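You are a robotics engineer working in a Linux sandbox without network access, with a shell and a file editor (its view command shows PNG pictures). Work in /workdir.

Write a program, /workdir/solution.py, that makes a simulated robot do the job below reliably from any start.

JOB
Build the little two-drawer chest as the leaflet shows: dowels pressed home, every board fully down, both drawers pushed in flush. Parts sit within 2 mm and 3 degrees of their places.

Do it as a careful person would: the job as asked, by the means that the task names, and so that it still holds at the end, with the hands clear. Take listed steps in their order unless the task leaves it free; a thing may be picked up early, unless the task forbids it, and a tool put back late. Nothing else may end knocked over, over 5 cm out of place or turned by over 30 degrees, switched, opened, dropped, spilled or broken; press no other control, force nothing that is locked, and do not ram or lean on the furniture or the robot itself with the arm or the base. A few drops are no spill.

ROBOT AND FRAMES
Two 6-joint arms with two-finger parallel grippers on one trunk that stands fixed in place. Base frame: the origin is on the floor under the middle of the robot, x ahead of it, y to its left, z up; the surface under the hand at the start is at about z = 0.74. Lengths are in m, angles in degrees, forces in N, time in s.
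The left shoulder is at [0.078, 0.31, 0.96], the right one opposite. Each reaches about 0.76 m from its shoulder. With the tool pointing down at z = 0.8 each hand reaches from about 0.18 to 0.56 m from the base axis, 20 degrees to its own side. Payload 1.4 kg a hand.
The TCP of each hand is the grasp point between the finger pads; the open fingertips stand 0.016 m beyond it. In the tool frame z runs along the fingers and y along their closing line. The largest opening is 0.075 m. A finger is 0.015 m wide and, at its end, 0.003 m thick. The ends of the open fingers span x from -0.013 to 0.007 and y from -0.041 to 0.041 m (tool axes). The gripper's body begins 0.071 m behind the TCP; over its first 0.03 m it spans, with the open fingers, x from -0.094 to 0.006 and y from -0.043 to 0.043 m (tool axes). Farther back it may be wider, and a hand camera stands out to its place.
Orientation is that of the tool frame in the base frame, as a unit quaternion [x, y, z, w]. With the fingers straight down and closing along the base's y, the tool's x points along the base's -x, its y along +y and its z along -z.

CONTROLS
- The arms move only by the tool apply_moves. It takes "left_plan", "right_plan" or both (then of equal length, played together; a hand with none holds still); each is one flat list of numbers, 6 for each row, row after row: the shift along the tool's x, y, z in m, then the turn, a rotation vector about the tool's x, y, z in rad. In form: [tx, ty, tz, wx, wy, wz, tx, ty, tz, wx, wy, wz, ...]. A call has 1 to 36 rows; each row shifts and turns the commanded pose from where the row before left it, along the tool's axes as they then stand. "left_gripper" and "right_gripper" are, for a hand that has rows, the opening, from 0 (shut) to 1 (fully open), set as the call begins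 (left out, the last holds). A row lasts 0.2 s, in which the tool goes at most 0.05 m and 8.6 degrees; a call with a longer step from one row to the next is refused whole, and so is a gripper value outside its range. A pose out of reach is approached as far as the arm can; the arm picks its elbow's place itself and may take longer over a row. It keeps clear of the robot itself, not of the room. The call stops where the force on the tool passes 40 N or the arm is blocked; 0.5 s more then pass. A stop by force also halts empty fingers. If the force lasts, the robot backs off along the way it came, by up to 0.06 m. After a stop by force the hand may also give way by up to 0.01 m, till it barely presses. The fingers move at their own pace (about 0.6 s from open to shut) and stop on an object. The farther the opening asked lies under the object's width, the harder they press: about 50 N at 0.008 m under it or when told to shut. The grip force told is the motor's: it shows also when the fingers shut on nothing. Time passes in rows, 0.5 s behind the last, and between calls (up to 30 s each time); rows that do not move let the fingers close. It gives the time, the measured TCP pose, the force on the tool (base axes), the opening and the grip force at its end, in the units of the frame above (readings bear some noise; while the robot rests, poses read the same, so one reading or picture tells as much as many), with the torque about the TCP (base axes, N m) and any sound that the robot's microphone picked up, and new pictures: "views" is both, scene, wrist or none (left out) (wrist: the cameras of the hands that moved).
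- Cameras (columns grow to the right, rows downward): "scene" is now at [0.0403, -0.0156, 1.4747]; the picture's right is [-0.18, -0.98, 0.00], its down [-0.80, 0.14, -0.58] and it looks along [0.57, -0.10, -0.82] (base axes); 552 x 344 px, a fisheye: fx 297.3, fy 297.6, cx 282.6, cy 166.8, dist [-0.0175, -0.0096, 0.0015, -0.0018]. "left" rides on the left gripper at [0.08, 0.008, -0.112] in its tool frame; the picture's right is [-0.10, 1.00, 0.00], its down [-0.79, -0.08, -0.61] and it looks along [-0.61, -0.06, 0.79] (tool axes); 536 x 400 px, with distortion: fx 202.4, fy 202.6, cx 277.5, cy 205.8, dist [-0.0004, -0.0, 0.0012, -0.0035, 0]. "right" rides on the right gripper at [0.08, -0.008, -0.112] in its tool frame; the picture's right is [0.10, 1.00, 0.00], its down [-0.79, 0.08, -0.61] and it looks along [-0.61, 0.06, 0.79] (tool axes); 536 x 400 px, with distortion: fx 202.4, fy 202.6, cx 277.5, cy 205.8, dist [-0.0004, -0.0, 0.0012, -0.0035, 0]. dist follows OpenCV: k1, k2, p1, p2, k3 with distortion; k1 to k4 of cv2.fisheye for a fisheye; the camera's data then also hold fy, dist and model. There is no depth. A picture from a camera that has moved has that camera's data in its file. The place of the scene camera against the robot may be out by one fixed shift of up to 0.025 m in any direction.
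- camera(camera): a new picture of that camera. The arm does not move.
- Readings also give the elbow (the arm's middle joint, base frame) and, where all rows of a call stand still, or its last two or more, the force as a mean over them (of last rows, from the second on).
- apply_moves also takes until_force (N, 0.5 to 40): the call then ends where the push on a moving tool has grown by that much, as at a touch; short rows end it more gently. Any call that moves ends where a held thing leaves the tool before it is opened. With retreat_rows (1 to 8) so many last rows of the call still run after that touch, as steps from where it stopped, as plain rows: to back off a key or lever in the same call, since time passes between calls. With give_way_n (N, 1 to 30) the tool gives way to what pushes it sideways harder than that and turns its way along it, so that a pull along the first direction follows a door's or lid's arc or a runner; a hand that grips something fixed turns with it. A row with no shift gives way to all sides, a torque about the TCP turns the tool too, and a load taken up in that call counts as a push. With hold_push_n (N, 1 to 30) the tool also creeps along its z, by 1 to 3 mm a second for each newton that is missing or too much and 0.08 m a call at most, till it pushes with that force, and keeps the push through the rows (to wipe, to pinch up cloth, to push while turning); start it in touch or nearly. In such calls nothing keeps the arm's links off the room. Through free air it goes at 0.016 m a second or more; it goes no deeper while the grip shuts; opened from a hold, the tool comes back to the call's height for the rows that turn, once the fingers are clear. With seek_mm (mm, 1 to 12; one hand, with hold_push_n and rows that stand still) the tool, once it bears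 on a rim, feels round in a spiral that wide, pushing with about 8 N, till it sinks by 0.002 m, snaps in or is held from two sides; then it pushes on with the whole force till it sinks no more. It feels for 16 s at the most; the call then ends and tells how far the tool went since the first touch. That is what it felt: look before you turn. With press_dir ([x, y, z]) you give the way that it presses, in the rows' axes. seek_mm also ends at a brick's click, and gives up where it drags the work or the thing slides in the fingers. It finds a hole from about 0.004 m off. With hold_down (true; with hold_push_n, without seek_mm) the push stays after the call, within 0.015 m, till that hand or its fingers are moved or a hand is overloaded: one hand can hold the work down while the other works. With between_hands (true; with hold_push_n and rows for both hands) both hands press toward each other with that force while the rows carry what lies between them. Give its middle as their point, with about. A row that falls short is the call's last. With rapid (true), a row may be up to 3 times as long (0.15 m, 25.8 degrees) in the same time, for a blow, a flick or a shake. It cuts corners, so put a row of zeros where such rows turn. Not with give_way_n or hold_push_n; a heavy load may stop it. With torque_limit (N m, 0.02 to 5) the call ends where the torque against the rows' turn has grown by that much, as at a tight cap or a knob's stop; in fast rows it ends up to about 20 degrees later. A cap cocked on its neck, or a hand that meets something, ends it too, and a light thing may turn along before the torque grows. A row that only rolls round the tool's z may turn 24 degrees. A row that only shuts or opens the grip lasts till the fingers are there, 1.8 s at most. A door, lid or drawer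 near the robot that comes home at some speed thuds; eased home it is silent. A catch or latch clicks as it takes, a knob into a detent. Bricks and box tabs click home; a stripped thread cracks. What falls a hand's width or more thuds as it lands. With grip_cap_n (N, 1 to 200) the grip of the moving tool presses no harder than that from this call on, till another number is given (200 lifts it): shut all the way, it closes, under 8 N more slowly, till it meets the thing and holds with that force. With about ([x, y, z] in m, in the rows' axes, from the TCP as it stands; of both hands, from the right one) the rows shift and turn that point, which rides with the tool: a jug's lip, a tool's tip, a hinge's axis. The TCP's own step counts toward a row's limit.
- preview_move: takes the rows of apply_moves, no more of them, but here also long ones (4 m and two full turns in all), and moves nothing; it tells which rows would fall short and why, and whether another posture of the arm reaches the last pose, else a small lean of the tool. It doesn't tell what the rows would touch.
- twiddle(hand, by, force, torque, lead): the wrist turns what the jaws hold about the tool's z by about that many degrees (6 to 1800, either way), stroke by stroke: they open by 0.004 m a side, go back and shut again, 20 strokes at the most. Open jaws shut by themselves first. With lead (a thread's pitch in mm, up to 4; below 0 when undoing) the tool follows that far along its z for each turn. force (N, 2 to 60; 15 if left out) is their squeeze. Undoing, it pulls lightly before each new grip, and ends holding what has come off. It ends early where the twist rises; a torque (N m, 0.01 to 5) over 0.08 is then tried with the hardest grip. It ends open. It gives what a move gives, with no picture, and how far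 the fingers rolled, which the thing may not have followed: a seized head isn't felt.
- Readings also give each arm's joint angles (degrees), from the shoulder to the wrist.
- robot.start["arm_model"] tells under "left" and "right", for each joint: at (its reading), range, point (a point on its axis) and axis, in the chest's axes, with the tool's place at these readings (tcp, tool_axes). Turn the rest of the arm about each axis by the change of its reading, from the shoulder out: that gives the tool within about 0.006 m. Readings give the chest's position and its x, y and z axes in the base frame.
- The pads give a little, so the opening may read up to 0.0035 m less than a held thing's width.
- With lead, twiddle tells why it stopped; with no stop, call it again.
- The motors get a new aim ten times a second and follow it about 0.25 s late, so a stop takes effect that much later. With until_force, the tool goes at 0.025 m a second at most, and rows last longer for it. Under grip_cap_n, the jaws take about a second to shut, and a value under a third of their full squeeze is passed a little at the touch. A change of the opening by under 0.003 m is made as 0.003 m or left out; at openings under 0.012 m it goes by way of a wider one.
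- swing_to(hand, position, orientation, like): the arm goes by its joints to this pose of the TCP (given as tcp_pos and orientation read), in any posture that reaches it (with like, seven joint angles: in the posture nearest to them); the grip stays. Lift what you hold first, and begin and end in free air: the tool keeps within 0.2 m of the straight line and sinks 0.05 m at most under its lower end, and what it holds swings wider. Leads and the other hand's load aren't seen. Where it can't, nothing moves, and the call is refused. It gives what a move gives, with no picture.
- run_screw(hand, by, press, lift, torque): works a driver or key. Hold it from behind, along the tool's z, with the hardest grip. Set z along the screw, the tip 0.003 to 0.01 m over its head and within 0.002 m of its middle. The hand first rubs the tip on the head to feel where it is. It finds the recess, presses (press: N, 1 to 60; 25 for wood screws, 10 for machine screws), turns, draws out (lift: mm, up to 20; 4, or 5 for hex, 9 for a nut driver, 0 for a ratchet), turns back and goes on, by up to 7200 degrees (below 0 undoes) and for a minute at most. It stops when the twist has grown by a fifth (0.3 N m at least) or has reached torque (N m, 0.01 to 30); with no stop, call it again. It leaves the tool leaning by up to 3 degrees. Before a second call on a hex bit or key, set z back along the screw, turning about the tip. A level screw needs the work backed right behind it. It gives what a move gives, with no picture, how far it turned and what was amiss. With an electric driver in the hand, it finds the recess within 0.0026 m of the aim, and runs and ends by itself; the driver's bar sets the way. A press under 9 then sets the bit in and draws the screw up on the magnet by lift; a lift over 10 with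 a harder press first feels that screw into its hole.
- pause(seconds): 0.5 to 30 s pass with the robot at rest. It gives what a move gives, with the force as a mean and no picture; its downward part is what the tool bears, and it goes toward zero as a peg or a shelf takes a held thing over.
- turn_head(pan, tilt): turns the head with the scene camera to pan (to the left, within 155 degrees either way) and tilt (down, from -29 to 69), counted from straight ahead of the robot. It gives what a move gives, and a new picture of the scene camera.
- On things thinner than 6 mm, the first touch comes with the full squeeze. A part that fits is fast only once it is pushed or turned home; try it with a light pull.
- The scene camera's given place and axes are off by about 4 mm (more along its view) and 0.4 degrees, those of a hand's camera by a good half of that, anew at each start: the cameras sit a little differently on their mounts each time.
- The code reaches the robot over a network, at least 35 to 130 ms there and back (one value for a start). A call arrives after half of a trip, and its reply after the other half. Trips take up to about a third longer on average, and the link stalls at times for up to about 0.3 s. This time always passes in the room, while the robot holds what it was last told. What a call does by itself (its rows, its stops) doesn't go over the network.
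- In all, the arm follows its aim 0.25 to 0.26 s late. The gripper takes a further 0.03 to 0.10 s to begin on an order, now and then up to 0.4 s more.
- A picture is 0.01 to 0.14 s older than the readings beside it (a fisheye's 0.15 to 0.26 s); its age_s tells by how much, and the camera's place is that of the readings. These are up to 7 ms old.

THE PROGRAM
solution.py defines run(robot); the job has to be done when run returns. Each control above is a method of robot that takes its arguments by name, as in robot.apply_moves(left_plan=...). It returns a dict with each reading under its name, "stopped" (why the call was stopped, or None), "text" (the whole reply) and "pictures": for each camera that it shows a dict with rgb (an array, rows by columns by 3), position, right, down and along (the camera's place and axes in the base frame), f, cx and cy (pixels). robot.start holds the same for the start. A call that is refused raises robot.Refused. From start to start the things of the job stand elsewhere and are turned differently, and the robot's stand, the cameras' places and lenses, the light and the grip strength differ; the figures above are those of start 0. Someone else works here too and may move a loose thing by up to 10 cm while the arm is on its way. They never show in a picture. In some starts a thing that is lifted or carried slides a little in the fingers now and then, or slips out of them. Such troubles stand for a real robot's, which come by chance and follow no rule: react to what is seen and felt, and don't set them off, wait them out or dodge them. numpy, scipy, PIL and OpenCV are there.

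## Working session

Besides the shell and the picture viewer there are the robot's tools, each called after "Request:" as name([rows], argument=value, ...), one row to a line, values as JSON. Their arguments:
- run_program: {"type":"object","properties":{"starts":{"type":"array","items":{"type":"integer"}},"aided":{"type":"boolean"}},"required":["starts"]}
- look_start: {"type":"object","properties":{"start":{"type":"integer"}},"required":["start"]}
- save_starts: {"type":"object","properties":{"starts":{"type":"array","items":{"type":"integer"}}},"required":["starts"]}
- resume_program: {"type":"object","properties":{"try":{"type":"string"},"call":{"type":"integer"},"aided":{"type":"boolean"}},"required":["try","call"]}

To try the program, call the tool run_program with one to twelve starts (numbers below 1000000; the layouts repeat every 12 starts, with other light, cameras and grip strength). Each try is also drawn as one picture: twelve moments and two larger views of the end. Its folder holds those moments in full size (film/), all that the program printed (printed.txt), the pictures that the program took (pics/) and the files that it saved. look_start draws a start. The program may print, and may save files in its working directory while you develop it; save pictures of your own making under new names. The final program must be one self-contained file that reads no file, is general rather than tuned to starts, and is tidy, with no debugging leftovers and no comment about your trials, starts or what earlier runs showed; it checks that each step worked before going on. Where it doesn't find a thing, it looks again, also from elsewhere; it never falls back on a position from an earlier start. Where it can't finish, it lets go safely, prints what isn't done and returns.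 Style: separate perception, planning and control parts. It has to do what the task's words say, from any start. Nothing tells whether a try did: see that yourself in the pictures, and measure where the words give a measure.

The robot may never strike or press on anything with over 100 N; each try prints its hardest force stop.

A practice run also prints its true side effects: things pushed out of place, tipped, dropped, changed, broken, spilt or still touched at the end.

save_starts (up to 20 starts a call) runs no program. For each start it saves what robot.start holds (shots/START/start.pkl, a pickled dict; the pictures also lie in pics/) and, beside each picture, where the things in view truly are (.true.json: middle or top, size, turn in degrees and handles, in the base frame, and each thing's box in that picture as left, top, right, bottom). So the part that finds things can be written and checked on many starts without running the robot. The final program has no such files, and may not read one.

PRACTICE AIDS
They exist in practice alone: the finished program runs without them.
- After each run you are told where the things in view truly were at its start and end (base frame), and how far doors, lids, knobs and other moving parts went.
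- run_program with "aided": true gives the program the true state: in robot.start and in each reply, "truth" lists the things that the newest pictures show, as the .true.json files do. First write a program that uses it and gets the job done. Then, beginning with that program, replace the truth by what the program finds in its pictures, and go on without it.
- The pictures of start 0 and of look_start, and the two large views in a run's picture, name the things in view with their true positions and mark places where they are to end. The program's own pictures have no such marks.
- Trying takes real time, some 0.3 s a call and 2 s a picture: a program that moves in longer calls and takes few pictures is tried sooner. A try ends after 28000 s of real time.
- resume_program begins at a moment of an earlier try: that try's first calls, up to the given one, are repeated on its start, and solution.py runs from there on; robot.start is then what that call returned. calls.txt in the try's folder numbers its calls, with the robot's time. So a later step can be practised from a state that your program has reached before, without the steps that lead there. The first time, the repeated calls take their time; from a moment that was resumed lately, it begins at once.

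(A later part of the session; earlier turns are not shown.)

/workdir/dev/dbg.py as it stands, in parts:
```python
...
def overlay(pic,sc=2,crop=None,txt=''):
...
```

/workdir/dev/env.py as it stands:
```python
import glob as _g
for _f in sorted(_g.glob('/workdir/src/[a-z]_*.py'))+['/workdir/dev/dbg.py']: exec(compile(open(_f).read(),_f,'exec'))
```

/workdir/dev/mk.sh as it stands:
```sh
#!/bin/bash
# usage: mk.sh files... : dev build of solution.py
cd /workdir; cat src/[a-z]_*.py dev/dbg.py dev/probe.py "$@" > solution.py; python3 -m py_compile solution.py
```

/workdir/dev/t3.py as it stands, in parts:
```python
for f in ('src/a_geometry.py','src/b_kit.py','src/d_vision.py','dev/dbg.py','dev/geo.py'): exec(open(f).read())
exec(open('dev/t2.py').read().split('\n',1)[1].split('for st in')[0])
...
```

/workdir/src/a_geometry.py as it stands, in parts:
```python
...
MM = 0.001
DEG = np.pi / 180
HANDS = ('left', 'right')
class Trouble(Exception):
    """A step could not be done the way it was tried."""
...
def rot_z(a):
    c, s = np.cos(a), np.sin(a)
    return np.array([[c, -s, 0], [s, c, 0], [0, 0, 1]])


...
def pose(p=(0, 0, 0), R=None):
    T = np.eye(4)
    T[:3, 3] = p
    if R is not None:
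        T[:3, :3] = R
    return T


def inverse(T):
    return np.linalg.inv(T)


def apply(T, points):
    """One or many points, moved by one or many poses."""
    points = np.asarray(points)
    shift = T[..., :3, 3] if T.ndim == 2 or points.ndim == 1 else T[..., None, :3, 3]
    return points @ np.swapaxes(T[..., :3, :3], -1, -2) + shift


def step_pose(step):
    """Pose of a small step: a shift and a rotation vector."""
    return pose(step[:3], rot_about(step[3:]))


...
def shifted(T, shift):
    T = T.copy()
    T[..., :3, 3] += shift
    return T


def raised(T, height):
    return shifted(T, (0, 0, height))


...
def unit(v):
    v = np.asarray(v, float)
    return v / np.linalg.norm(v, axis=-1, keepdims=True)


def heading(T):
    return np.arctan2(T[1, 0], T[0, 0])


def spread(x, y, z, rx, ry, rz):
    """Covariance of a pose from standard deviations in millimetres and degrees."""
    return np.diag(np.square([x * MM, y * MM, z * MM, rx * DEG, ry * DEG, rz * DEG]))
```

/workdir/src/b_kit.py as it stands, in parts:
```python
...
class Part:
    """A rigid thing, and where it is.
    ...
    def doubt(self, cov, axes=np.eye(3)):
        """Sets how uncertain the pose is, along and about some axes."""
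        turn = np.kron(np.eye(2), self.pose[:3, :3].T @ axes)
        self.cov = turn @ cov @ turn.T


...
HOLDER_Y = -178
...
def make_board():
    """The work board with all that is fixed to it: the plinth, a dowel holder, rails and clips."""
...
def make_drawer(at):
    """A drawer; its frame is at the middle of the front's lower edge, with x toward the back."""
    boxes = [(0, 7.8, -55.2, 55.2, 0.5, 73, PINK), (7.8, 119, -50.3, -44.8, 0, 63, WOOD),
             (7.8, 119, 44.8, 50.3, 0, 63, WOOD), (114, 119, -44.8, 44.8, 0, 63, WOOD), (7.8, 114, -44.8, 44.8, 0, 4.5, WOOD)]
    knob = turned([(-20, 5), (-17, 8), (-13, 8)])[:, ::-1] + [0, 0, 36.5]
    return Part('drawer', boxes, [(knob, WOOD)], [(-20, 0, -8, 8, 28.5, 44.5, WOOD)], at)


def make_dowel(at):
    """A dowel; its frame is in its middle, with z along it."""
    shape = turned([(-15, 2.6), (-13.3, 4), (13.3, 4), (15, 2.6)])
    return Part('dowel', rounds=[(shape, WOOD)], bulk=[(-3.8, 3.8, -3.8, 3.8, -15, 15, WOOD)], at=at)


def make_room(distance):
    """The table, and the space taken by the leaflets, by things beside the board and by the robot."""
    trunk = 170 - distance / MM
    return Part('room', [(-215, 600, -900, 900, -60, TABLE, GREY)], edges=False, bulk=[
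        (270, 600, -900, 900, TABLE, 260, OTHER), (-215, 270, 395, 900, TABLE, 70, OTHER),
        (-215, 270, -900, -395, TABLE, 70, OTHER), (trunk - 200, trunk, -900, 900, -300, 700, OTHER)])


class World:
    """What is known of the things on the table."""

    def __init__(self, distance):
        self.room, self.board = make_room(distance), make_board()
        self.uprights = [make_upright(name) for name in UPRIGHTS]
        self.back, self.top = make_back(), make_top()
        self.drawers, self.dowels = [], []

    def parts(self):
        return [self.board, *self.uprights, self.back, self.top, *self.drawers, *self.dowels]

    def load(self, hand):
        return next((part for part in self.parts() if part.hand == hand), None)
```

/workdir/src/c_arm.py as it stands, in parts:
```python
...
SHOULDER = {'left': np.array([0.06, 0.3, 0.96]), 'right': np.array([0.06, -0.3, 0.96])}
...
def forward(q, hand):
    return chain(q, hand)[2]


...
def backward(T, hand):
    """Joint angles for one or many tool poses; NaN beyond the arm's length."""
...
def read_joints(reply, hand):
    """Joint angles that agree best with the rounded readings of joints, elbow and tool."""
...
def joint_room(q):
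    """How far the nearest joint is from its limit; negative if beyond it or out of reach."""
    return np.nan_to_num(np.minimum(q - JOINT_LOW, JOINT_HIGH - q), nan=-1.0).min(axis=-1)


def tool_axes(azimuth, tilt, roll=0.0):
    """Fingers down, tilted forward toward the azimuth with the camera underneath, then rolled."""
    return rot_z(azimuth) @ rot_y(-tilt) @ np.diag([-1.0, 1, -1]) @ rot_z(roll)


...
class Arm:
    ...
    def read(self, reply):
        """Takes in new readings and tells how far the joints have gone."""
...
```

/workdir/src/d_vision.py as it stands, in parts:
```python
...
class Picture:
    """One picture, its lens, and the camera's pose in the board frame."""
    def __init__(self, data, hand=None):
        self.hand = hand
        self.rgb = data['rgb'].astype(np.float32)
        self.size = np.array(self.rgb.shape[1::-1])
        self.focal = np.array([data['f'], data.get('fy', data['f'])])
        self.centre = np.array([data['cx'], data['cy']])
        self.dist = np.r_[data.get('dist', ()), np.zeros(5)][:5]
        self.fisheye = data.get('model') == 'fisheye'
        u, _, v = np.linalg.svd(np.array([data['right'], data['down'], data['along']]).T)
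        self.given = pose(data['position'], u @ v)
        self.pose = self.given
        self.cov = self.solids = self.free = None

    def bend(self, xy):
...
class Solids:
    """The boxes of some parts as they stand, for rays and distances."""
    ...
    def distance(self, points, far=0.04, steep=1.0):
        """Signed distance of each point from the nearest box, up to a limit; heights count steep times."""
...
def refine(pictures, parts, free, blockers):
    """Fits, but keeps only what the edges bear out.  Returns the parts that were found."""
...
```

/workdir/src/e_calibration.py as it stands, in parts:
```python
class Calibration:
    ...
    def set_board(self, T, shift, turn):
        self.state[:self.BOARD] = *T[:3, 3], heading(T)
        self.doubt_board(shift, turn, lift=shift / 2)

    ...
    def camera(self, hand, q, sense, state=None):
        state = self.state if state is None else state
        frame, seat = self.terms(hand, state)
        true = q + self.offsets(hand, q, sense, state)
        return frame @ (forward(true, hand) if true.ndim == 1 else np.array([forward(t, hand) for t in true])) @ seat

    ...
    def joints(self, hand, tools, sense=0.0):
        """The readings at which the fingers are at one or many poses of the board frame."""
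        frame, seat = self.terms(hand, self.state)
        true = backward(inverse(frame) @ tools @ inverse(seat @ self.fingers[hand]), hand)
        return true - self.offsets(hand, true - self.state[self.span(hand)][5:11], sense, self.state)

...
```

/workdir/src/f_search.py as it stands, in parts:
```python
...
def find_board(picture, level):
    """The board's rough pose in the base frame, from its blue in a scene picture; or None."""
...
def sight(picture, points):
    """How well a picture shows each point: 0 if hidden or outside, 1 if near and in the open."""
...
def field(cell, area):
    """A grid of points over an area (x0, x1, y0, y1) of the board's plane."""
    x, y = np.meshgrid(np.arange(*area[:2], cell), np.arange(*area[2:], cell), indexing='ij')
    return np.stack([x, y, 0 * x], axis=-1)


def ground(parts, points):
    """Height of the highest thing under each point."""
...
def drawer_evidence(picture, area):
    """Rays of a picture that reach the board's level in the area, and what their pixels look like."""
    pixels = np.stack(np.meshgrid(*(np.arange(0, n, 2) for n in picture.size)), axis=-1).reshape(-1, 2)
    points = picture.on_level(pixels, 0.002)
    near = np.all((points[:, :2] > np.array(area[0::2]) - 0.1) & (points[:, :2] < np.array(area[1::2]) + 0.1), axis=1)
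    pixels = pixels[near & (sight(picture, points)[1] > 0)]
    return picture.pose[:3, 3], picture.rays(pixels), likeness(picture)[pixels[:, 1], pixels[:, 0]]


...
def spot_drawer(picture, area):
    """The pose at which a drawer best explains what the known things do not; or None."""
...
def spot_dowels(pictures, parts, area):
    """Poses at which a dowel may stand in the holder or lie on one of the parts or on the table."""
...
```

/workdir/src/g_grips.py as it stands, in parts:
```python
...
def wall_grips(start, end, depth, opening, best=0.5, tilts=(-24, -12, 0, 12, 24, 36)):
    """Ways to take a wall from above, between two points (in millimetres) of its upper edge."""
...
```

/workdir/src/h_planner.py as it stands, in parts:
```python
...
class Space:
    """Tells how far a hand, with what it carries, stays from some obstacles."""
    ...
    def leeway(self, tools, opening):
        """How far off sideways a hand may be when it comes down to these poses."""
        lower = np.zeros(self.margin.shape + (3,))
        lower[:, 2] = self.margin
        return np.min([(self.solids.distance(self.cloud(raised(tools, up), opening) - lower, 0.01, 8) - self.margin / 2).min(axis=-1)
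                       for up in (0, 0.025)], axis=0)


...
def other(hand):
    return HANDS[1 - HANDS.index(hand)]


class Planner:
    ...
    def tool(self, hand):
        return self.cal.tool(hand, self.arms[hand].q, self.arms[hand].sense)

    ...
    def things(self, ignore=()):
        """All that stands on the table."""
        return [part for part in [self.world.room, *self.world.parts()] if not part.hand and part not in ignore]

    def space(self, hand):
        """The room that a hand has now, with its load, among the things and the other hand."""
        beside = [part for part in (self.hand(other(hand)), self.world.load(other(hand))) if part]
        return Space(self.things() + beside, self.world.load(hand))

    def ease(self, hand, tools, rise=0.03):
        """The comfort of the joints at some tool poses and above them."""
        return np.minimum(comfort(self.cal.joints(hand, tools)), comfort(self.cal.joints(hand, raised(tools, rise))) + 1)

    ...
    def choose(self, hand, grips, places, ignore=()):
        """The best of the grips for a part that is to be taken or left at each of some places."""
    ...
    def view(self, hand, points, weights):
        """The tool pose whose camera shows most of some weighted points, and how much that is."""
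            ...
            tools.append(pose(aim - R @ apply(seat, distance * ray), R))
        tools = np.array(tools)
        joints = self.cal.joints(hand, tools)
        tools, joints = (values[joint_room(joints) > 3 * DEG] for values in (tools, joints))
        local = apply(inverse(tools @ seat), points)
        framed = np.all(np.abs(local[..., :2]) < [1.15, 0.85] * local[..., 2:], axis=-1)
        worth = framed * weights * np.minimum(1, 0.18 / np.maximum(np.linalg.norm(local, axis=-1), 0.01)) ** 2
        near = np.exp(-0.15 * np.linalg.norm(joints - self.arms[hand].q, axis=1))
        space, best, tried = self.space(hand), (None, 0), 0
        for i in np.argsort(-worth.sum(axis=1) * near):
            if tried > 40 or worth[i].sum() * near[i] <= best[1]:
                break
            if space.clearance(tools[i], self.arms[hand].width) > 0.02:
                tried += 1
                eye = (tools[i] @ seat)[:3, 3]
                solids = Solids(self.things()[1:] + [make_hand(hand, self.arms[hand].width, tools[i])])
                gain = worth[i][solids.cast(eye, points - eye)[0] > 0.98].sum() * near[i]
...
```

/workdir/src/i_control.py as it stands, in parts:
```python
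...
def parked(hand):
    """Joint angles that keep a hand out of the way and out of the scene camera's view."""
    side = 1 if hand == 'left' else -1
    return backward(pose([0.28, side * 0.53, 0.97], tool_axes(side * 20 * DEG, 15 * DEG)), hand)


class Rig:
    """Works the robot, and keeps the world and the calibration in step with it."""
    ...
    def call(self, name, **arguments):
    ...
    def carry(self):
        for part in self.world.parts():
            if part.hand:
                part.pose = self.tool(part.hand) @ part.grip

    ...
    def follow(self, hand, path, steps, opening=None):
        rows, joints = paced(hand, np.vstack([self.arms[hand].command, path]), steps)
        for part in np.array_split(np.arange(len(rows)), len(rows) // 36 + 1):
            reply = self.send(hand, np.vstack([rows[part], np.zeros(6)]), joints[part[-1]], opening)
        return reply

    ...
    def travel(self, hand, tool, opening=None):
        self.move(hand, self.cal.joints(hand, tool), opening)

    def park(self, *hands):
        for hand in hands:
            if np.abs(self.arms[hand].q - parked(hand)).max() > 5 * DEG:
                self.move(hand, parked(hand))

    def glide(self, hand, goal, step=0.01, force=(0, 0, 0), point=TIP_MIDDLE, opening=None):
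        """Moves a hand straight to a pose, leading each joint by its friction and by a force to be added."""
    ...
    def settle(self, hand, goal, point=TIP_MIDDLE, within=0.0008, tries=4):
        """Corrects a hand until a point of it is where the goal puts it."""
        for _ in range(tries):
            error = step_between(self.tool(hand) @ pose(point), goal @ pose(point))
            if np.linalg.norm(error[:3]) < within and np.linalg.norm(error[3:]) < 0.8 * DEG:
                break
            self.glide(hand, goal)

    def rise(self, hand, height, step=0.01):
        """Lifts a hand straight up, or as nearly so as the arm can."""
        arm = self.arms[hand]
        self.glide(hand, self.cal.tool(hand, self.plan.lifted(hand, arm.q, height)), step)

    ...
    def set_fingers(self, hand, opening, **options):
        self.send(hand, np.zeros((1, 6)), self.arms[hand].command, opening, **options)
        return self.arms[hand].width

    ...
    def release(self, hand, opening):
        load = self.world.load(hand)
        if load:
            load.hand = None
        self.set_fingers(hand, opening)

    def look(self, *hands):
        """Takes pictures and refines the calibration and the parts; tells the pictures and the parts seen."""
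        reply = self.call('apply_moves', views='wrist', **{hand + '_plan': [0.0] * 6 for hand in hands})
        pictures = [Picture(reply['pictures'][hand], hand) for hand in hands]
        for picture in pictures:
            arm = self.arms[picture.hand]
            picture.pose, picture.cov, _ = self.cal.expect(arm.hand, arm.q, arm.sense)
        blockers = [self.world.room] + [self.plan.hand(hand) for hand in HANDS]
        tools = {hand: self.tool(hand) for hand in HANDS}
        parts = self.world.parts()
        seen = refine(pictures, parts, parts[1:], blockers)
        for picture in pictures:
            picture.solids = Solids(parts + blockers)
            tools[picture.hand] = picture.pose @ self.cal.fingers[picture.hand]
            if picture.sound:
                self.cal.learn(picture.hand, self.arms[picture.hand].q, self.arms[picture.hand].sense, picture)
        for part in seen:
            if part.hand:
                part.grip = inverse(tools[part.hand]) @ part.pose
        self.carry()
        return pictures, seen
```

```bash
cd /workdir; python3 - <<'E'
s=open('src/b_kit.py').read()
s=s.replace('''    def __init__(self, distance):
        self.room, self.board = make_room(distance), make_board()''','''    def __init__(self):
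        self.room, self.board = None, make_board()''')
s=s.replace('''    def load(self, hand):''','''    def loose_dowels(self):
        return [dowel for dowel in self.dowels if not dowel.home and not dowel.hand]

    def load(self, hand):''')
open('src/b_kit.py','w').write(s)
s=open('src/f_search.py').read()
s=s.replace('''    near = np.all((points[:, :2] > np.array(area[0::2]) - 0.1) & (points[:, :2] < np.array(area[1::2]) + 0.1), axis=1)
''','''    near = np.all((points[:, :2] > np.array(area[0::2]) - [0, 0.1]) & (points[:, :2] < np.array(area[1::2]) + 0.1), axis=1)
''')
s+='''

def confirm(picture, part, others):
    """Fits a newly spotted part to one picture, and tells if its outline is there."""
    place, cov = picture.pose, picture.cov
    picture.cov = spread(0.1, 0.1, 0.1, 0.03, 0.03, 0.03)
    seen = refine([picture], [part], [part], others + picture.blockers)
    picture.pose, picture.cov = place, cov
    return bool(seen) and picture.counts[part][1] >= 9
'''
open('src/f_search.py','w').write(s)
s=open('src/i_control.py').read()
s=s.replace("            picture.solids = Solids(parts + blockers)\n","            picture.blockers, picture.solids = blockers, Solids(parts + blockers)\n")
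open('src/i_control.py','w').write(s)
s=open('src/d_vision.py').read()
s=s.replace("        self.cov = self.solids = self.free = None\n","        self.cov = self.solids = self.free = self.outline = self.counts = None\n        self.blockers, self.sound = [], False\n")
open('src/d_vision.py','w').write(s)
E
cat > src/j_survey.py <<'E'


# ======================================================================================
# The job: finding the board and the loose parts
# ======================================================================================

BOARD_LEVEL = 0.749
DRAWER_AREA = (-0.185, 0.3, -0.37, 0.37)
DOWEL_AREA = (-0.2, 0.42, -0.42, 0.42)
RESTING = spread(2, 2, 0.3, 0.3, 0.3, 3)
# Tool places (x, y toward the hand's side, z) and attitudes (swing, tilt, roll) for the first pictures.
FIRST_VIEWS = [(-0.03, 0.1, 0.2, 0, 15, 0), (0, 0.06, 0.17, 0, 25, 50), (-0.02, 0.12, 0.16, 0, 20, -50),
               (-0.05, 0.08, 0.15, 30, 25, 0), (-0.03, 0.12, 0.16, -25, 25, 0)]


class Survey:
    """Finds out where the board, the hands and the loose parts are."""

    def __init__(self, rig):
        self.rig, self.world, self.cal, self.plan = rig, rig.world, rig.cal, rig.plan
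        self.board_seen = None

    def begin(self):
        for hand in HANDS:
            self.rig.follow(hand, np.linspace(self.rig.arms[hand].q, parked(hand), 8)[1:], 0.04)
        self.overview()
        for hand in HANDS:
            self.calibrate(hand)

    def scene(self):
        """A scene picture that is fitted to the board, and the board's pose as this camera has it."""
        for pan, tilt in ((6, 55), (0, 50), (18, 58), (-10, 60)):
            picture = Picture(self.rig.call('turn_head', pan=pan, tilt=tilt)['pictures']['scene'])
            rough = find_board(picture, BOARD_LEVEL)
            if rough is not None:
                self.world.room = self.world.room or make_room(rough[0, 3])
                picture.pose, picture.cov = inverse(rough) @ picture.given, spread(15, 15, 15, 0.8, 0.8, 0.8)
                known = [part for part in self.world.parts() if part not in self.world.drawers or part.home]
                picture.blockers = [self.world.room]
                refine([picture], known, [], picture.blockers)
                if picture.sound:
                    board = picture.given @ inverse(picture.pose)
                    return picture, pose([*board[:2, 3], BOARD_LEVEL], rot_z(heading(board)))
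        raise Trouble('the work board is not in sight')

    def overview(self, moved=False):
        """Places the board and the loose drawers by the scene camera."""
        picture, board = self.scene()
        if self.board_seen is None:
            self.cal.set_board(board, 15 * MM, 1.2 * DEG)
        elif moved:
            self.shift_board(self.board_before @ inverse(self.board_seen) @ board, 3 * MM, 0.5 * DEG)
        self.board_seen = board
        self.world.drawers = [drawer for drawer in self.world.drawers if drawer.home or drawer.hand]
        self.add_drawers(picture)

    def shift_board(self, board, shift, turn):
        self.world.room.pose = inverse(board) @ self.cal.board() @ self.world.room.pose
        self.cal.set_board(board, shift, turn)
        self.rig.carry()

    def add_drawers(self, picture):
        masks = []
        for _ in range(4):
            picture.solids, picture.free = Solids(self.world.parts() + picture.blockers + masks), None
            place = spot_drawer(picture, DRAWER_AREA) if len(self.world.drawers) < 2 else None
            if place is None:
                break
            drawer = make_drawer(place)
            drawer.doubt(spread(5, 5, 2, 1.5, 1.5, 4))
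            (self.world.drawers if confirm(picture, drawer, self.world.parts()) else masks).append(drawer)
            drawer.cov = drawer.cov + spread(1.5, 1.5, 0.5, 0.5, 0.5, 1)

    def calibrate(self, hand):
        side = 1 if hand == 'left' else -1
        sound = 0
        for x, y, z, swing, tilt, roll in FIRST_VIEWS:
            place = np.array([x, side * y, z])
            outward = unit((place - apply(inverse(self.cal.board()), SHOULDER[hand])) * [1, 1, 0])
            R = tool_axes(np.arctan2(outward[1], outward[0]) - side * swing * DEG, tilt * DEG, roll * DEG)
            tools = np.array([pose(place - back * outward, R) for back in np.arange(0, 0.25, 0.01)])
            reachable = joint_room(self.cal.joints(hand, tools)) > 3 * DEG
            if reachable.any():
                self.rig.travel(hand, tools[reachable.argmax()], 0.02)
                sound += self.rig.look(hand)[0][0].sound
        self.rig.park(hand)
        if sound < 3:
            raise Trouble(f'the {hand} camera does not make out the board')

    def look_at(self, points, weights, hands=HANDS):
        """Takes the picture that shows most of some weighted points."""
        views = {hand: self.plan.view(hand, points, weights) for hand in hands}
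        hand = max(hands, key=lambda hand: views[hand][1])
        if views[hand][0] is None:
            raise Trouble('no hand can look there')
        if self.plan.near(hand, views[hand][0]):
            self.rig.park(other(hand))
        self.rig.travel(hand, views[hand][0])
        return self.rig.look(hand)

    def add_dowels(self, pictures, area):
        """Enters the dowels that some pictures show besides the known ones."""
        for place in spot_dowels(pictures, self.plan.things()[1:], area):
            dowel = make_dowel(place)
            dowel.doubt(spread(2, 2, 1, 3, 3, 8) if abs(place[2, 2]) < 0.5 else spread(1, 1, 3, 3, 3, 1))
            picture = max(pictures, key=lambda picture: sight(picture, place[None, :3, 3] + [0, 0, 0.003])[1][0])
            if confirm(picture, dowel, self.world.parts()):
                if Solids(self.world.parts()[1:]).distance(dowel.pose[:3, 3]) > 0.002:
                    self.world.dowels.append(dowel)

    def find_dowels(self, wanted, near=None):
        """Looks round, first near the holder or a given point, until so many loose dowels are known."""
        points = field(0.008, DOWEL_AREA).reshape(-1, 3)
        points[:, 2] = ground(self.plan.things()[1:], points) + 0.005
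        middle = np.c_[np.clip(points[:, 0], -0.12, 0.3), np.full(len(points), HOLDER_Y * MM)] if near is None else near[:2]
        weights = np.exp(-np.linalg.norm(points[:, :2] - middle, axis=1) / 0.05) * np.where(points[:, 2] > 0.03, 0.1, 1)
        pictures = []
        while len(self.world.loose_dowels()) < wanted and len(pictures) < 12:
            some = self.plan.random.choice(len(points), 700, p=weights / weights.sum())
            pictures += self.look_at(points[some], np.ones(len(some)))[0]
            weights *= 1.02 - np.minimum(1, 1.5 * sight(pictures[-1], points)[1])
            if pictures[-1].sound:
                self.add_dowels(pictures[-1:], DOWEL_AREA)
E
python3 - <<'E'
s=open('/workdir/src/h_planner.py').read()
s=s.replace('''    def ease(self''','''    def near(self, hand, tool):
        """Whether the other hand is near a pose of this one, or near its way there."""
        way = np.linspace(self.tool(hand)[:3, 3], tool[:3, 3], 6)
        return np.linalg.norm((way - self.tool(other(hand))[:3, 3])[:, :2], axis=1).min() < 0.3

    def ease(self''')
s=s.replace("space, best, tried = self.space(hand), (None, 0), 0","space, best, tried = Space(self.things(), self.world.load(hand)), (None, 0), 0")
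open('/workdir/src/h_planner.py','w').write(s)
E
cat > dev/probe.py <<'E'
import types,traceback
def register():
    m=types.ModuleType(Part.__module__); m.__dict__.update(globals()); sys.modules[Part.__module__]=m
def strip(r):
    o=dict(r); o.pop('text',None)
    if 'pictures' in o: o['pictures']={c:{k:v for k,v in p.items() if k!='rgb'} for c,p in o['pictures'].items()}
    return o
LOGF=None
def say(*a):
    global LOGF
    LOGF=LOGF or open('log.txt','a'); print(f'[{P.n} {P.t:.0f}s]',*a,file=LOGF,flush=True)
class Probe:
    def __init__(s,robot): s.robot=robot; s.start=robot.start; s.Refused=robot.Refused; s.n=0; s.t=0; s.log=[('start',{},strip(s.start))]; s.truth={}; s.note(s.start); s.looks=0
    def note(s,r):
        s.t=r.get('t',s.t)
        if 'truth' in r: s.truth=r['truth']
    def __getattr__(s,name):
        if name.startswith('__'): raise AttributeError(name)
        def f(**k):
            s.n+=1; r=getattr(s.robot,name)(**k); s.log.append((name,k,strip(r))); s.note(r)
            odd={a:b for a,b in r.items() if a=='heard' or ' hand' in a or 'went since' in a or (a=='stopped' and b)}
            if odd: say('  !',odd)
            return r
        return f
class Pk(pickle.Pickler):
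    def persistent_id(s,o): return 'robot' if isinstance(o,Probe) else None
class Un(pickle.Unpickler):
    def persistent_id(s,o): return None
    def persistent_load(s,i): return P
def keep(job,name):
    register(); f=open(name+'.ck','wb'); Pk(f).dump((job,P.n)); f.close(); say('checkpoint',name)
def load(name):
    register(); job,P.n=Un(open('/workdir/runs/'+name+'.ck','rb')).load(); return job
def mm(v): return (np.asarray(v)*1e3).round(1).tolist()
def true_board():
    tb=[t for t in P.truth if 'plinth' in t['name']]
    if tb: P.B=pose([tb[0]['centre'][0],tb[0]['centre'][1],0.749],rot_z((tb[0]['yaw']+90)*DEG))@pose([-0.085,0,0])
    return P.__dict__.get('B')
def true_of(part):
    B=true_board(); key=part.name.split()[-1]; ts=[t for t in P.truth if key in t['name']]
    if B is None or not ts: return None
    cs=[apply(inverse(B),t['centre']) for t in ts]; i=int(np.argmin([np.linalg.norm(c-part.pose[:3,3]) for c in cs]))
    return mm(cs[i]),round(ts[i]['yaw']-heading(B)/DEG+90,1),ts[i]['tilt']
def wrap(cls,name,after=None,before=None):
    f=getattr(cls,name)
    def g(self,*a,**k):
        if before: before(self,*a,**k)
        r=f(self,*a,**k)
        if after: after(self,r,*a,**k)
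        return r
    setattr(cls,name,g)
def after_look(rig,r,*hands):
    os.makedirs('ov',exist_ok=True)
    for p in r[0]:
        cv2.imwrite(f'ov/{P.n:04d}_{p.hand[0]}.jpg',overlay(p,2,txt=f'{P.n} {p.hand}'),[1,88])
    c=r[0][0].counts; tr=[(int((p.outline.trust>0.4).sum()),len(p.outline.trust)) for p in r[0]]
    say('look',''.join(h[0] for h in hands),tr,'unseen',[(p.name,c[p]) for p in c if c[p][0]>=10 and p not in r[1]],*[('held',c[p],mm(p.grip[:3,3]),p.grip[:3,2].round(2).tolist()) for p in c if p.hand])
def after_settle(rig,r,hand,goal,point=TIP_MIDDLE,**k): say('settle',hand[0],mm(apply(rig.tool(hand),point)-apply(goal,point)))
def trouble_init(self,*a): Exception.__init__(self,*a); say('TROUBLE',*a)
def instrument(robot):
    global P
    P=Probe(robot); wrap(Rig,'look',after_look); wrap(Rig,'settle',after_settle); Trouble.__init__=trouble_init
    return P
def finish():
    pickle.dump(P.log,open('log.pkl','wb')); print('calls',P.n,'t',P.t,'cpu',round(time.process_time()))
E
cat > src/k_board.py <<'E'


# ======================================================================================
# The job: bringing the work within reach
# ======================================================================================

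class Bench:
    """Takes hold of parts and moves them about."""

    def __init__(self, survey):
        self.survey, self.rig, self.world, self.cal, self.plan = survey, survey.rig, survey.world, survey.cal, survey.plan

    def go(self, hand, tool, opening=None):
        """Takes a hand to a pose, with the other one out of its way."""
        if self.plan.near(hand, tool):
            self.rig.park(other(hand))
        self.rig.travel(hand, tool, opening)

    def slide_board(self, shift):
        """Slides the work board by its dowel holder; the shift is in the base frame."""
        start = self.cal.board()
        moved = inverse(start) @ shifted(start, shift)
        grips = wall_grips((-105, HOLDER_Y, 11.3), (105, HOLDER_Y, 11.3), 0.008, 0.04, tilts=(0, 10, 20, 30))
        grips.merits = grips.merits / 3 + self.plan.ease('right', moved @ grips.tools)
        for _ in range(3):
            choice = self.plan.choose('right', grips, [np.eye(4)])
            if not choice:
                raise Trouble('the holder cannot be gripped')
            self.go('right', raised(choice.tool, 0.05), choice.opening)
            self.survey.add_dowels(self.rig.look('right')[0], DOWEL_AREA)
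            if Space(self.plan.things()).leeway(choice.tool, choice.opening) > 0.002:
                break
        self.rig.settle('right', raised(choice.tool, 0.015), within=0.0015)
        self.rig.glide('right', choice.tool)
        if not 0.025 < self.rig.set_fingers('right', 0) < 0.034:
            raise Trouble('the fingers have missed the holder')
        self.survey.board_before = start
        first, way = self.rig.tool('right'), unit(moved[:3, 3])
        try:
            for attempt in range(8):
                gap = moved[:3, 3] - (self.rig.tool('right') - first)[:3, 3]
                if gap @ way < 0.004:
                    break
                stride = way * min(gap @ way, 0.07)
                self.rig.glide('right', shifted(self.rig.tool('right'), stride), 0.006, force=way * (8 if attempt == 0 else 1))
        finally:
            self.rig.relax('right')
            self.rig.release('right', 0.04)
            self.survey.shift_board(start @ pose((self.rig.tool('right') - first)[:3, 3] * [1, 1, 0]), 0, 0)
            self.rig.rise('right', 0.1, 0.015)
            self.world.dowels = [dowel for dowel in self.world.dowels if dowel.home]
            self.rig.park(*HANDS)
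            self.survey.overview(moved=True)
E
python3 - <<'E'
s=open('/workdir/src/i_control.py').read()
s=s.replace('''    def rise(self''','''    def relax(self, hand):
        """Takes back the command to where the arm is, so that it no longer pushes."""
        arm = self.arms[hand]
        self.follow(hand, [arm.q], 0.015)
        arm.sag = np.zeros(6)

    def rise(self''')
open('/workdir/src/i_control.py','w').write(s)
E
cat > dev/y1.py <<'E'
def run(robot):
    instrument(robot)
    try:
        w=World(); rig=Rig(P,w); sv=Survey(rig); b=Bench(sv); sv.begin()
        B=true_board(); say('board',mm(B[:3,3]),heading(B)/DEG,'est',mm(rig.cal.board()[:3,3]))
        for d in w.drawers: say('drawer',mm(apply(d.pose,[.0495,0,.0365])),round(heading(d.pose)/DEG,1),true_of(d))
        wrap(Rig,'glide',lambda rig,r,hand,*a,**k:say('glide',mm(rig.tool(hand)[:3,3]),rig.arms[hand].force,mm(rig.arms[hand].width)))
        x=rig.cal.board()[0,3]; b.slide_board([-min(x-0.4,0.145),0,0])
        B=true_board(); say('board',mm(B[:3,3]),heading(B)/DEG,'est',mm(rig.cal.board()[:3,3]),heading(rig.cal.board())/DEG)
        for d in w.drawers: say('drawer',mm(apply(d.pose,[.0495,0,.0365])),round(heading(d.pose)/DEG,1),true_of(d))
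        keep(b,'pulled')
        wrap(Survey,'add_dowels',lambda s,r,*a:say('dowels',[(mm(d.pose[:3,3]),true_of(d)[0]) for d in w.dowels]))
        sv.find_dowels(6); keep(b,'found'); print('dowels',len(w.dowels),'drawers',len(w.drawers))
    except Exception: print(traceback.format_exc()[-700:])
    finally: finish()
E
dev/mk.sh dev/y1.py
```

```text
(no output)
```

Request:
run_program(starts=[24,35], aided=true)

```text
start 24: the program ran to its end; ended at 128 s after 52 calls; force stops 0; side effects: dc drawer0 is still touched; dc drawer1 is still touched; picture: runs/020_start24/film.png
truly, at the start (base frame, m): chest plinth middle [0.62, 0.015, 0.757], turned -90.0 degrees; chest side middle [0.535, 0.294, 0.791], turned -90.0 degrees; chest partition middle [0.528, 0.2, 0.791], turned -90.0 degrees; chest side middle [0.535, 0.247, 0.791], turned -90.0 degrees; hardboard back middle [0.535, 0.337, 0.786], turned 0.0 degrees; chest top middle [0.435, 0.015, 0.794], turned -90.0 degrees; trinket drawer middle [0.451, -0.265, 0.785], turned -90.0 degrees; trinket drawer middle [0.623, -0.265, 0.785], turned -90.0 degrees; fluted dowel middle [0.51, -0.143, 0.753], turned 88.0 degrees; fluted dowel middle [0.46, -0.189, 0.753], turned 73.0 degrees; fluted dowel middle [0.737, -0.125, 0.744], turned 5.0 degrees; fluted dowel middle [0.534, -0.136, 0.753], turned 57.0 degrees; blue work board middle [0.535, 0.015, 0.757], turned -90.0 degrees; purple t-shirt middle [0.579, 0.558, 0.773], its own corners (two of the hem, then the upper outer ends) [[0.601, 0.501, 0.741], [0.554, 0.551, 0.741], [0.589, 0.663, 0.744], [0.615, 0.586, 0.741]], the middle of its top edge [0.609, 0.57, 0.802], 18% lying open
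truly, at the end (base frame, m): chest plinth middle [0.527, -0.005, 0.757], turned -101.0 degrees; chest side middle [0.5, 0.285, 0.791], turned -101.0 degrees; chest partition middle [0.475, 0.193, 0.791], turned -101.0 degrees; chest side middle [0.49, 0.238, 0.791], turned -101.0 degrees; hardboard back middle [0.508, 0.327, 0.786], turned -11.0 degrees; chest top middle [0.349, 0.029, 0.794], turned -101.0 degrees; trinket drawer middle [0.209, -0.212, 0.785], turned -90.0 degrees; trinket drawer middle [0.348, -0.234, 0.797], turned -164.0 degrees; fluted dowel middle [0.618, -0.222, 0.744], turned 167.0 degrees; fluted dowel middle [0.537, -0.179, 0.753], turned 155.0 degrees; fluted dowel middle [0.737, -0.125, 0.744], turned 5.0 degrees; folded teal t-shirt middle [0.56, -0.483, 0.771], turned -89.0 degrees; folded teal t-shirt middle [0.569, -0.478, 0.75], turned -91.0 degrees; blue work board middle [0.444, 0.011, 0.757], turned -101.0 degrees; purple t-shirt middle [0.579, 0.558, 0.773], its own corners (two of the hem, then the upper outer ends) [[0.601, 0.501, 0.741], [0.554, 0.551, 0.741], [0.589, 0.663, 0.744], [0.615, 0.586, 0.741]], the middle of its top edge [0.609, 0.57, 0.802], 18% lying open
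and, views[hand][0])
    ~~~~~~~~~~~~~~~^^^^^^^^^^^^^^^^^^^^^^
  File "solution.py", line 1402, in travel
    self.move(hand, self.cal.joints(hand, tool), opening)
    ~~~~~~~~~^^^^^^^^^^^^^^^^^^^^^^^^^^^^^^^^^^^^^^^^^^^^
  File "solution.py", line 1399, in move
    self.follow(hand, path[1:], steps, opening)
    ~~~~~~~~~~~^^^^^^^^^^^^^^^^^^^^^^^^^^^^^^^^
  File "solution.py", line 1375, in follow
    reply = self.send(hand, np.vstack([rows[part], np.zeros(6)]), joints[part[-1]], opening)
  File "solution.py", line 1365, in send
    raise Trouble(reply['stopped'] or short[0])
<run_path>.Trouble: stopped in row 14 (right hand): the arm was blocked; the commanded pose is now the measured one

calls 52 t 127.8 cpu 8

start 35: the program ran to its end; ended at 128 s after 51 calls; force stops 0; side effects: dc drawer0 is still touched; picture: runs/020_start35/film.png
truly, at the start (base frame, m): chest plinth middle [0.635, -0.05, 0.757], turned -90.0 degrees; chest side middle [0.55, 0.229, 0.791], turned -90.0 degrees; chest partition middle [0.543, 0.135, 0.791], turned -90.0 degrees; chest side middle [0.55, 0.182, 0.791], turned -90.0 degrees; hardboard back middle [0.55, 0.272, 0.786], turned 0.0 degrees; chest top middle [0.45, -0.05, 0.794], turned -90.0 degrees; trinket drawer middle [0.424, -0.352, 0.785], turned -138.0 degrees; trinket drawer middle [0.642, -0.362, 0.785], turned -101.0 degrees; fluted dowel middle [0.552, -0.256, 0.753], turned 55.0 degrees; fluted dowel middle [0.703, -0.229, 0.753], turned -54.0 degrees; fluted dowel middle [0.45, -0.205, 0.753], turned 82.0 degrees; fluted dowel middle [0.743, -0.127, 0.744], turned 2.0 degrees; fluted dowel middle [0.556, -0.204, 0.753], turned 70.0 degrees; blue work board middle [0.55, -0.05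, 0.757], turned -90.0 degrees; purple t-shirt middle [0.579, 0.457, 0.773], its own corners (two of the hem, then the upper outer ends) [[0.601, 0.401, 0.741], [0.554, 0.451, 0.741], [0.59, 0.563, 0.744], [0.615, 0.485, 0.741]], the middle of its top edge [0.609, 0.47, 0.802], 18% lying open
truly, at the end (base frame, m): chest plinth middle [0.534, -0.076, 0.757], turned -102.0 degrees; chest side middle [0.513, 0.214, 0.791], turned -102.0 degrees; chest partition middle [0.486, 0.124, 0.791], turned -102.0 degrees; chest side middle [0.503, 0.168, 0.791], turned -102.0 degrees; hardboard back middle [0.523, 0.257, 0.786], turned -12.0 degrees; chest top middle [0.357, -0.038, 0.794], turned -103.0 degrees; trinket drawer middle [0.254, -0.331, 0.785], turned -150.0 degrees; trinket drawer middle [0.482, -0.381, 0.785], turned -109.0 degrees; fluted dowel middle [0.412, -0.259, 0.753], turned 44.0 degrees; fluted dowel middle [0.436, -0.137, 0.753], turned 61.0 degrees; fluted dowel middle [0.566, -0.267, 0.753], turned -65.0 degrees; fluted dowel middle [0.324, -0.186, 0.753], turned 69.0 degrees; fluted dowel middle [0.743, -0.127, 0.744], turned 2.0 degrees; fluted dowel middle [0.428, -0.206, 0.753], turned 58.0 degrees; blue work board middle [0.451, -0.058, 0.757], turned -102.0 degrees; purple t-shirt middle [0.579, 0.457, 0.773], its own corners (two of the hem, then the upper outer ends) [[0.601, 0.401, 0.741], [0.554, 0.451, 0.741], [0.59, 0.563, 0.744], [0.615, 0.485, 0.741]], the middle of its top edge [0.609, 0.47, 0.802], 18% lying open
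dowels 7 drawers 0
calls 51 t 127.8 cpu 9
```

```bash
cd /workdir; cut -c1-220 runs/020_start24/log.txt; echo; grep -v look runs/020_start35/log.txt | cut -c1-300 | head -24
```

```text
[5 14s] look l [(267, 294)] unseen []
[7 17s] look l [(140, 143)] unseen []
[9 23s] look l [(286, 297)] unseen []
[11 28s] look l [(154, 158)] unseen []
[13 32s] look l [(333, 346)] unseen []
[16 43s] look r [(242, 264)] unseen []
[18 47s] look r [(213, 243)] unseen []
[20 52s] look r [(149, 163)] unseen []
[22 55s] look r [(156, 173)] unseen []
[24 59s] look r [(160, 201)] unseen []
[25 64s] board [535.0, 15.0, 749.0] 0.0 est [531.8, 14.7, 748.1]
[27 70s] look r [(139, 169)] unseen []
[29 73s] look r [(162, 209)] unseen []
[30 76s] glide [37.9, -178.8, 32.1] [-6.3 -1.9  0.6] 40.3
[31 77s] glide [32.1, -179.3, 27.7] [ 7.4  2.4 -0.8] 40.3
[32 79s] glide [38.9, -177.4, 35.8] [ 7.2  2.8 -0.3] 40.3
[33 80s] glide [35.5, -177.5, 35.7] [-6.8 -2.7  0.2] 40.3
[33 80s] settle r [0.2, 0.5, 2.4]
[34 82s] glide [30.7, -179.1, 16.2] [5.3 1.2 4.4] 40.3
[36 88s] glide [-8.1, -176.9, 15.4] [17.1 -0.7  1. ] 29.9
[37 91s] glide [-77.7, -179.6, 16.4] [14.9 -0.9  1.2] 30.0
[38 94s] glide [-103.1, -181.6, 17.0] [15.7  0.6  0. ] 30.0
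[41 100s] glide [32.6, -174.6, 118.1] [-0.2  0.  -1.5] 39.8
[43 105s] board [443.6, 11.2, 749.0] -11.0 est [442.0, 8.9, 748.1] -11.048075242403476
[43 105s] checkpoint pulled
[45 112s] look r [(49, 100)] unseen []
[47 116s] look r [(46, 104)] unseen [('work board', (91, 35))]
[49 119s] look r [(90, 152)] unseen []
[49 119s] dowels [([311.9, -79.4, -4.7], [314.0, -77.7, -5.0]), ([193.7, -155.3, -4.6], [173.0, -200.9, 4.0])]
[51 124s] look r [(32, 120)] unseen [('work board', (109, 28))]
[52 128s]   ! {'stopped': 'stopped in row 14 (right hand): the arm was blocked; the commanded pose is now the measured one', 'stopped in row 14 (right hand)': 'the arm was blocked; the commanded pose is now the measured 
[52 128s] TROUBLE stopped in row 14 (right hand): the arm was blocked; the commanded pose is now the measured one

[25 65s] board [550.0, -50.0, 749.0] 0.0 est [544.6, -53.5, 747.2]
[30 77s] glide [30.4, -178.6, 29.8] [-0.2 -0.4  1.9] 39.8
[31 78s] glide [36.4, -177.9, 33.2] [-0.8  0.1  0.8] 39.8
[32 80s] glide [30.0, -178.3, 30.7] [-2.  -0.2 -0.9] 39.8
[33 81s] glide [36.2, -177.5, 33.8] [-2.7 -0.8  0.5] 39.8
[33 81s] settle r [3.6, 0.5, 2.0]
[34 83s] glide [30.2, -178.7, 17.5] [-6.8 -1.2  6.5] 39.8
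[36 88s] glide [-18.9, -180.6, 17.7] [13.9 -1.7 -2.9] 29.8
[37 92s] glide [-88.1, -184.5, 18.6] [14.3 -0.8 -3.5] 30.4
[38 94s] glide [-112.8, -186.6, 18.7] [15.2 -1.6 -2.3] 30.4
[41 100s] glide [29.8, -179.8, 121.3] [-0.8 -0.5 -1.1] 40.2
[43 106s] board [450.9, -58.3, 749.0] -12.0 est [449.2, -62.3, 747.2] -12.300029862244436
[43 106s] checkpoint pulled
[45 114s] dowels []
[49 121s] dowels [([7.2, -149.0, 3.3], [8.3, -149.2, 4.0]), ([-99.3, -151.2, 3.2], [-97.5, -151.3, 4.0]), ([156.4, -181.2, 2.9], [156.0, -180.2, 4.0]), ([1.0, -80.2, 3.6], [1.8, -80.0, 4.0]), ([297.6, -8.2, -4.4], [300.0, -6.4, -5.0])]
[51 128s] dowels [([7.5, -149.0, 4.2], [8.3, -149.2, 4.0]), ([-98.6, -151.1, 4.3], [-97.5, -151.3, 4.0]), ([156.3, -181.1, 3.0], [156.0, -180.2, 4.0]), ([1.0, -80.2, 3.6], [1.8, -80.0, 4.0]), ([297.6, -8.2, -4.4], [300.0, -6.4, -5.0]), ([3.0, -203.8, 3.6], [3.7, -204.4, 4.0]), ([-190.2, -280.3, -4.3
[51 128s] checkpoint found
```

View /workdir/runs/020_start24/film.png

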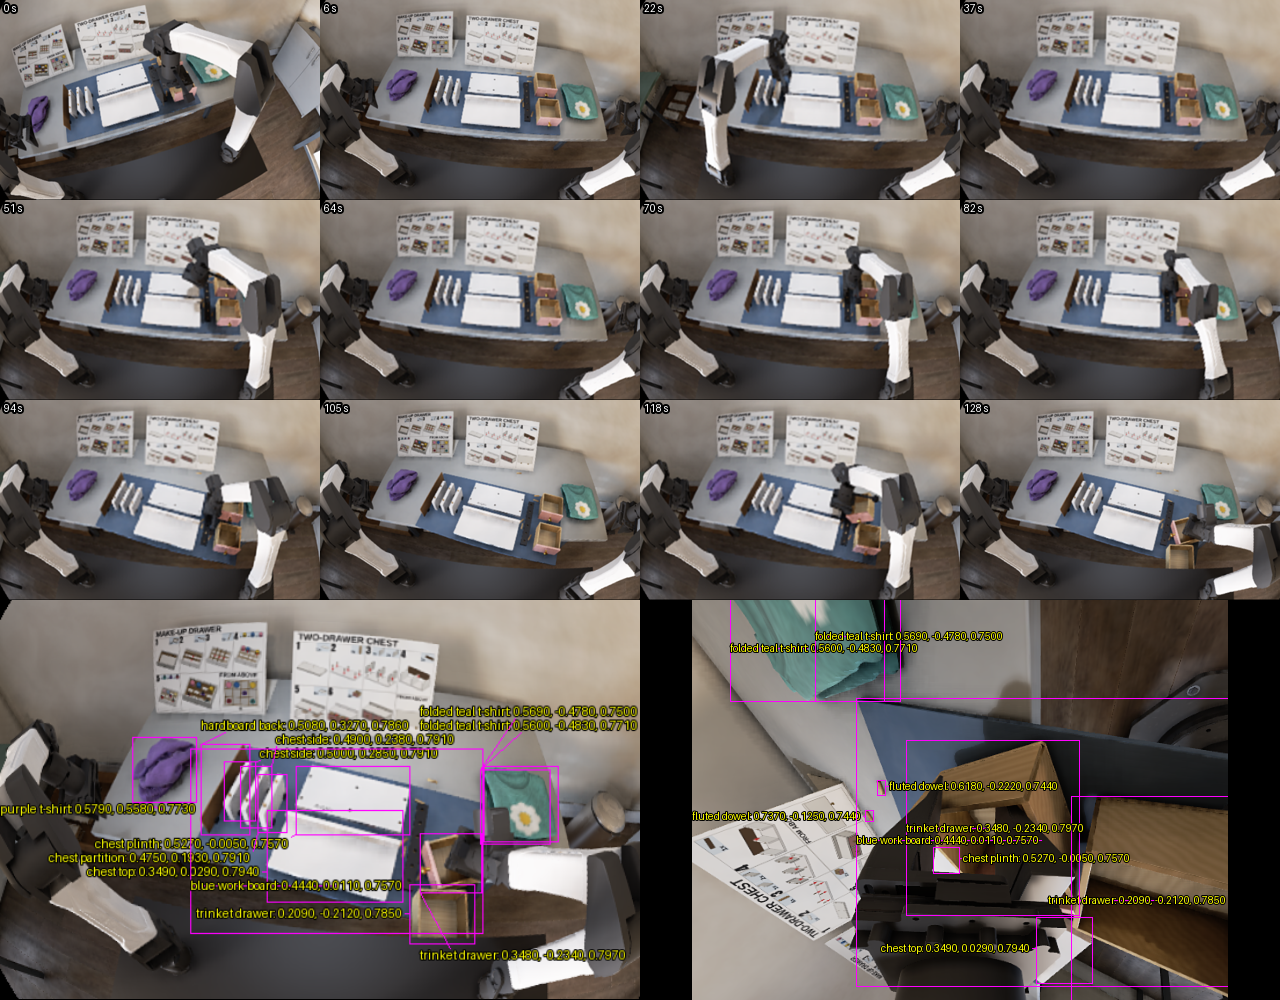

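```bash
cd /workdir; cat > dev/ser.py <<'E'
exec(open('dev/env.py').read())
def series(run,h):
    L=pickle.load(open(f'runs/{run}/log.pkl','rb')); C=forward(read_joints(L[0][2],h),h); out=[]
    for i,(n,k,r) in enumerate(L):
        if n=='swing_to' and k['hand']==h: C=pose(k['position'],Rotation.from_quat(k['orientation']).as_matrix())
        rows=np.reshape(k.get(h+'_plan',[]),(-1,6)); path=[C]
        for row in rows: C=C@step_pose(row); path.append(C)
        if h+'_tcp_pos' in r: out.append((i,n,backward(np.array(path),h),read_joints(r,h),r))
    return out
if __name__=='__main__' and len(sys.argv)>2:
    S=series(sys.argv[1],sys.argv[2]); prev=None
    for i,n,path,q,r in S:
        if int(sys.argv[3])<=i<=int(sys.argv[4]) and prev is not None: print(i,len(path)-1,'dc',((path[-1]-path[0])/DEG).round(2),'dq',((q-prev)/DEG).round(2),'lead',((path[-1]-q)/DEG).round(2))
        prev=q
E
python3 dev/ser.py 020_start24 right 26 34;  python3 dev/ser.py 020_start35 right 26 34
```

```text
26 21 dc [ 63.9   47.07 -36.92 -11.7   12.21  41.22] dq [ 63.85  46.3  -36.69 -11.11  11.43  40.35] lead [ 0.03  0.47 -0.12 -0.34  0.22  0.45]
27 1 dc [0. 0. 0. 0. 0. 0.] dq [0.02 0.   0.   0.   0.05 0.01] lead [ 0.01  0.47 -0.12 -0.34  0.16  0.44]
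28 4 dc [ -1.31  15.5  -29.73  15.13  -0.46  -1.68] dq [ -1.14  15.49 -29.11  13.62  -0.15  -0.69] lead [-0.16  0.47 -0.74  1.17 -0.15 -0.56]
29 1 dc [0. 0. 0. 0. 0. 0.] dq [-0.02  0.07  0.13  0.74 -0.02 -0.1 ] lead [-0.14  0.4  -0.88  0.43 -0.12 -0.46]
30 7 dc [-0.3   2.82  3.07 -6.38 -0.46 -0.36] dq [-0.42  4.08 -0.18 -4.51 -0.2  -0.47] lead [-0.01 -0.87  2.38 -1.44 -0.39 -0.35]
31 3 dc [ 0.38 -1.55  2.38 -0.98 -0.   -0.  ] dq [ 0.22 -1.03  2.62 -0.8  -0.19  0.08] lead [ 0.15 -1.39  2.14 -1.62 -0.19 -0.43]
32 4 dc [ 0.09 -0.57 -0.9  -0.21  1.07  0.  ] dq [ 0.11 -1.03  0.2  -1.1   0.45 -0.11] lead [ 0.13 -0.93  1.04 -0.72  0.43 -0.32]
33 4 dc [ 0.    1.   -0.25  1.7   0.    0.  ] dq [ 0.1   0.62 -0.79  1.43  0.04  0.  ] lead [ 0.03 -0.55  1.58 -0.45  0.39 -0.32]
34 5 dc [-0.18  0.66  3.07 -4.05 -0.97 -0.  ] dq [-0.08  0.17  4.03 -3.39 -0.14  0.03] lead [-0.07 -0.06  0.62 -1.11 -0.44 -0.36]
26 22 dc [ 54.68  50.55 -42.55  -6.12   8.42  34.59] dq [ 54.69  50.4  -42.84  -5.12   7.79  33.8 ] lead [-0.03  0.25  0.1  -0.38  0.11  0.41]
27 1 dc [0. 0. 0. 0. 0. 0.] dq [-0.06  0.1  -0.15  0.01  0.01  0.02] lead [ 0.04  0.15  0.25 -0.39  0.1   0.39]
28 5 dc [ -0.29  -1.27   3.45 -12.07   1.6   -0.95] dq [ -0.26  -0.91   3.81 -12.06   1.26   0.  ] lead [ 0.01 -0.2  -0.11 -0.41  0.43 -0.56]
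29 1 dc [0. 0. 0. 0. 0. 0.] dq [-0.01  0.   -0.02 -0.01  0.01 -0.01] lead [ 0.02 -0.2  -0.09 -0.39  0.43 -0.55]
30 7 dc [ 0.13  3.28  3.22 -5.83  0.25 -0.45] dq [ 0.15  2.8   3.11 -5.79  0.44 -0.4 ] lead [-0.    0.29  0.03 -0.43  0.24 -0.6 ]
31 4 dc [-0.11 -0.   -0.82  0.   -1.2  -0.  ] dq [-0.15  0.26 -1.15 -0.13 -0.6  -0.29] lead [ 0.04  0.03  0.35 -0.3  -0.36 -0.32]
32 4 dc [ 0.1  -0.78  0.75  1.02  0.95  0.  ] dq [ 0.05 -0.48  1.07  0.47  0.24  0.01] lead [ 0.09 -0.27  0.04  0.26  0.35 -0.32]
33 4 dc [-0.    0.64 -0.76 -1.28  0.13 -0.  ] dq [ 0.11  0.27 -0.79 -0.65  0.24  0.  ] lead [-0.02  0.1   0.07 -0.37  0.24 -0.33]
34 5 dc [-0.12  1.55  1.68 -2.01 -0.83  0.  ] dq [-0.08  1.08  1.63 -1.57 -0.36 -0.03] lead [-0.05  0.57  0.12 -0.81 -0.23 -0.3 ]
```

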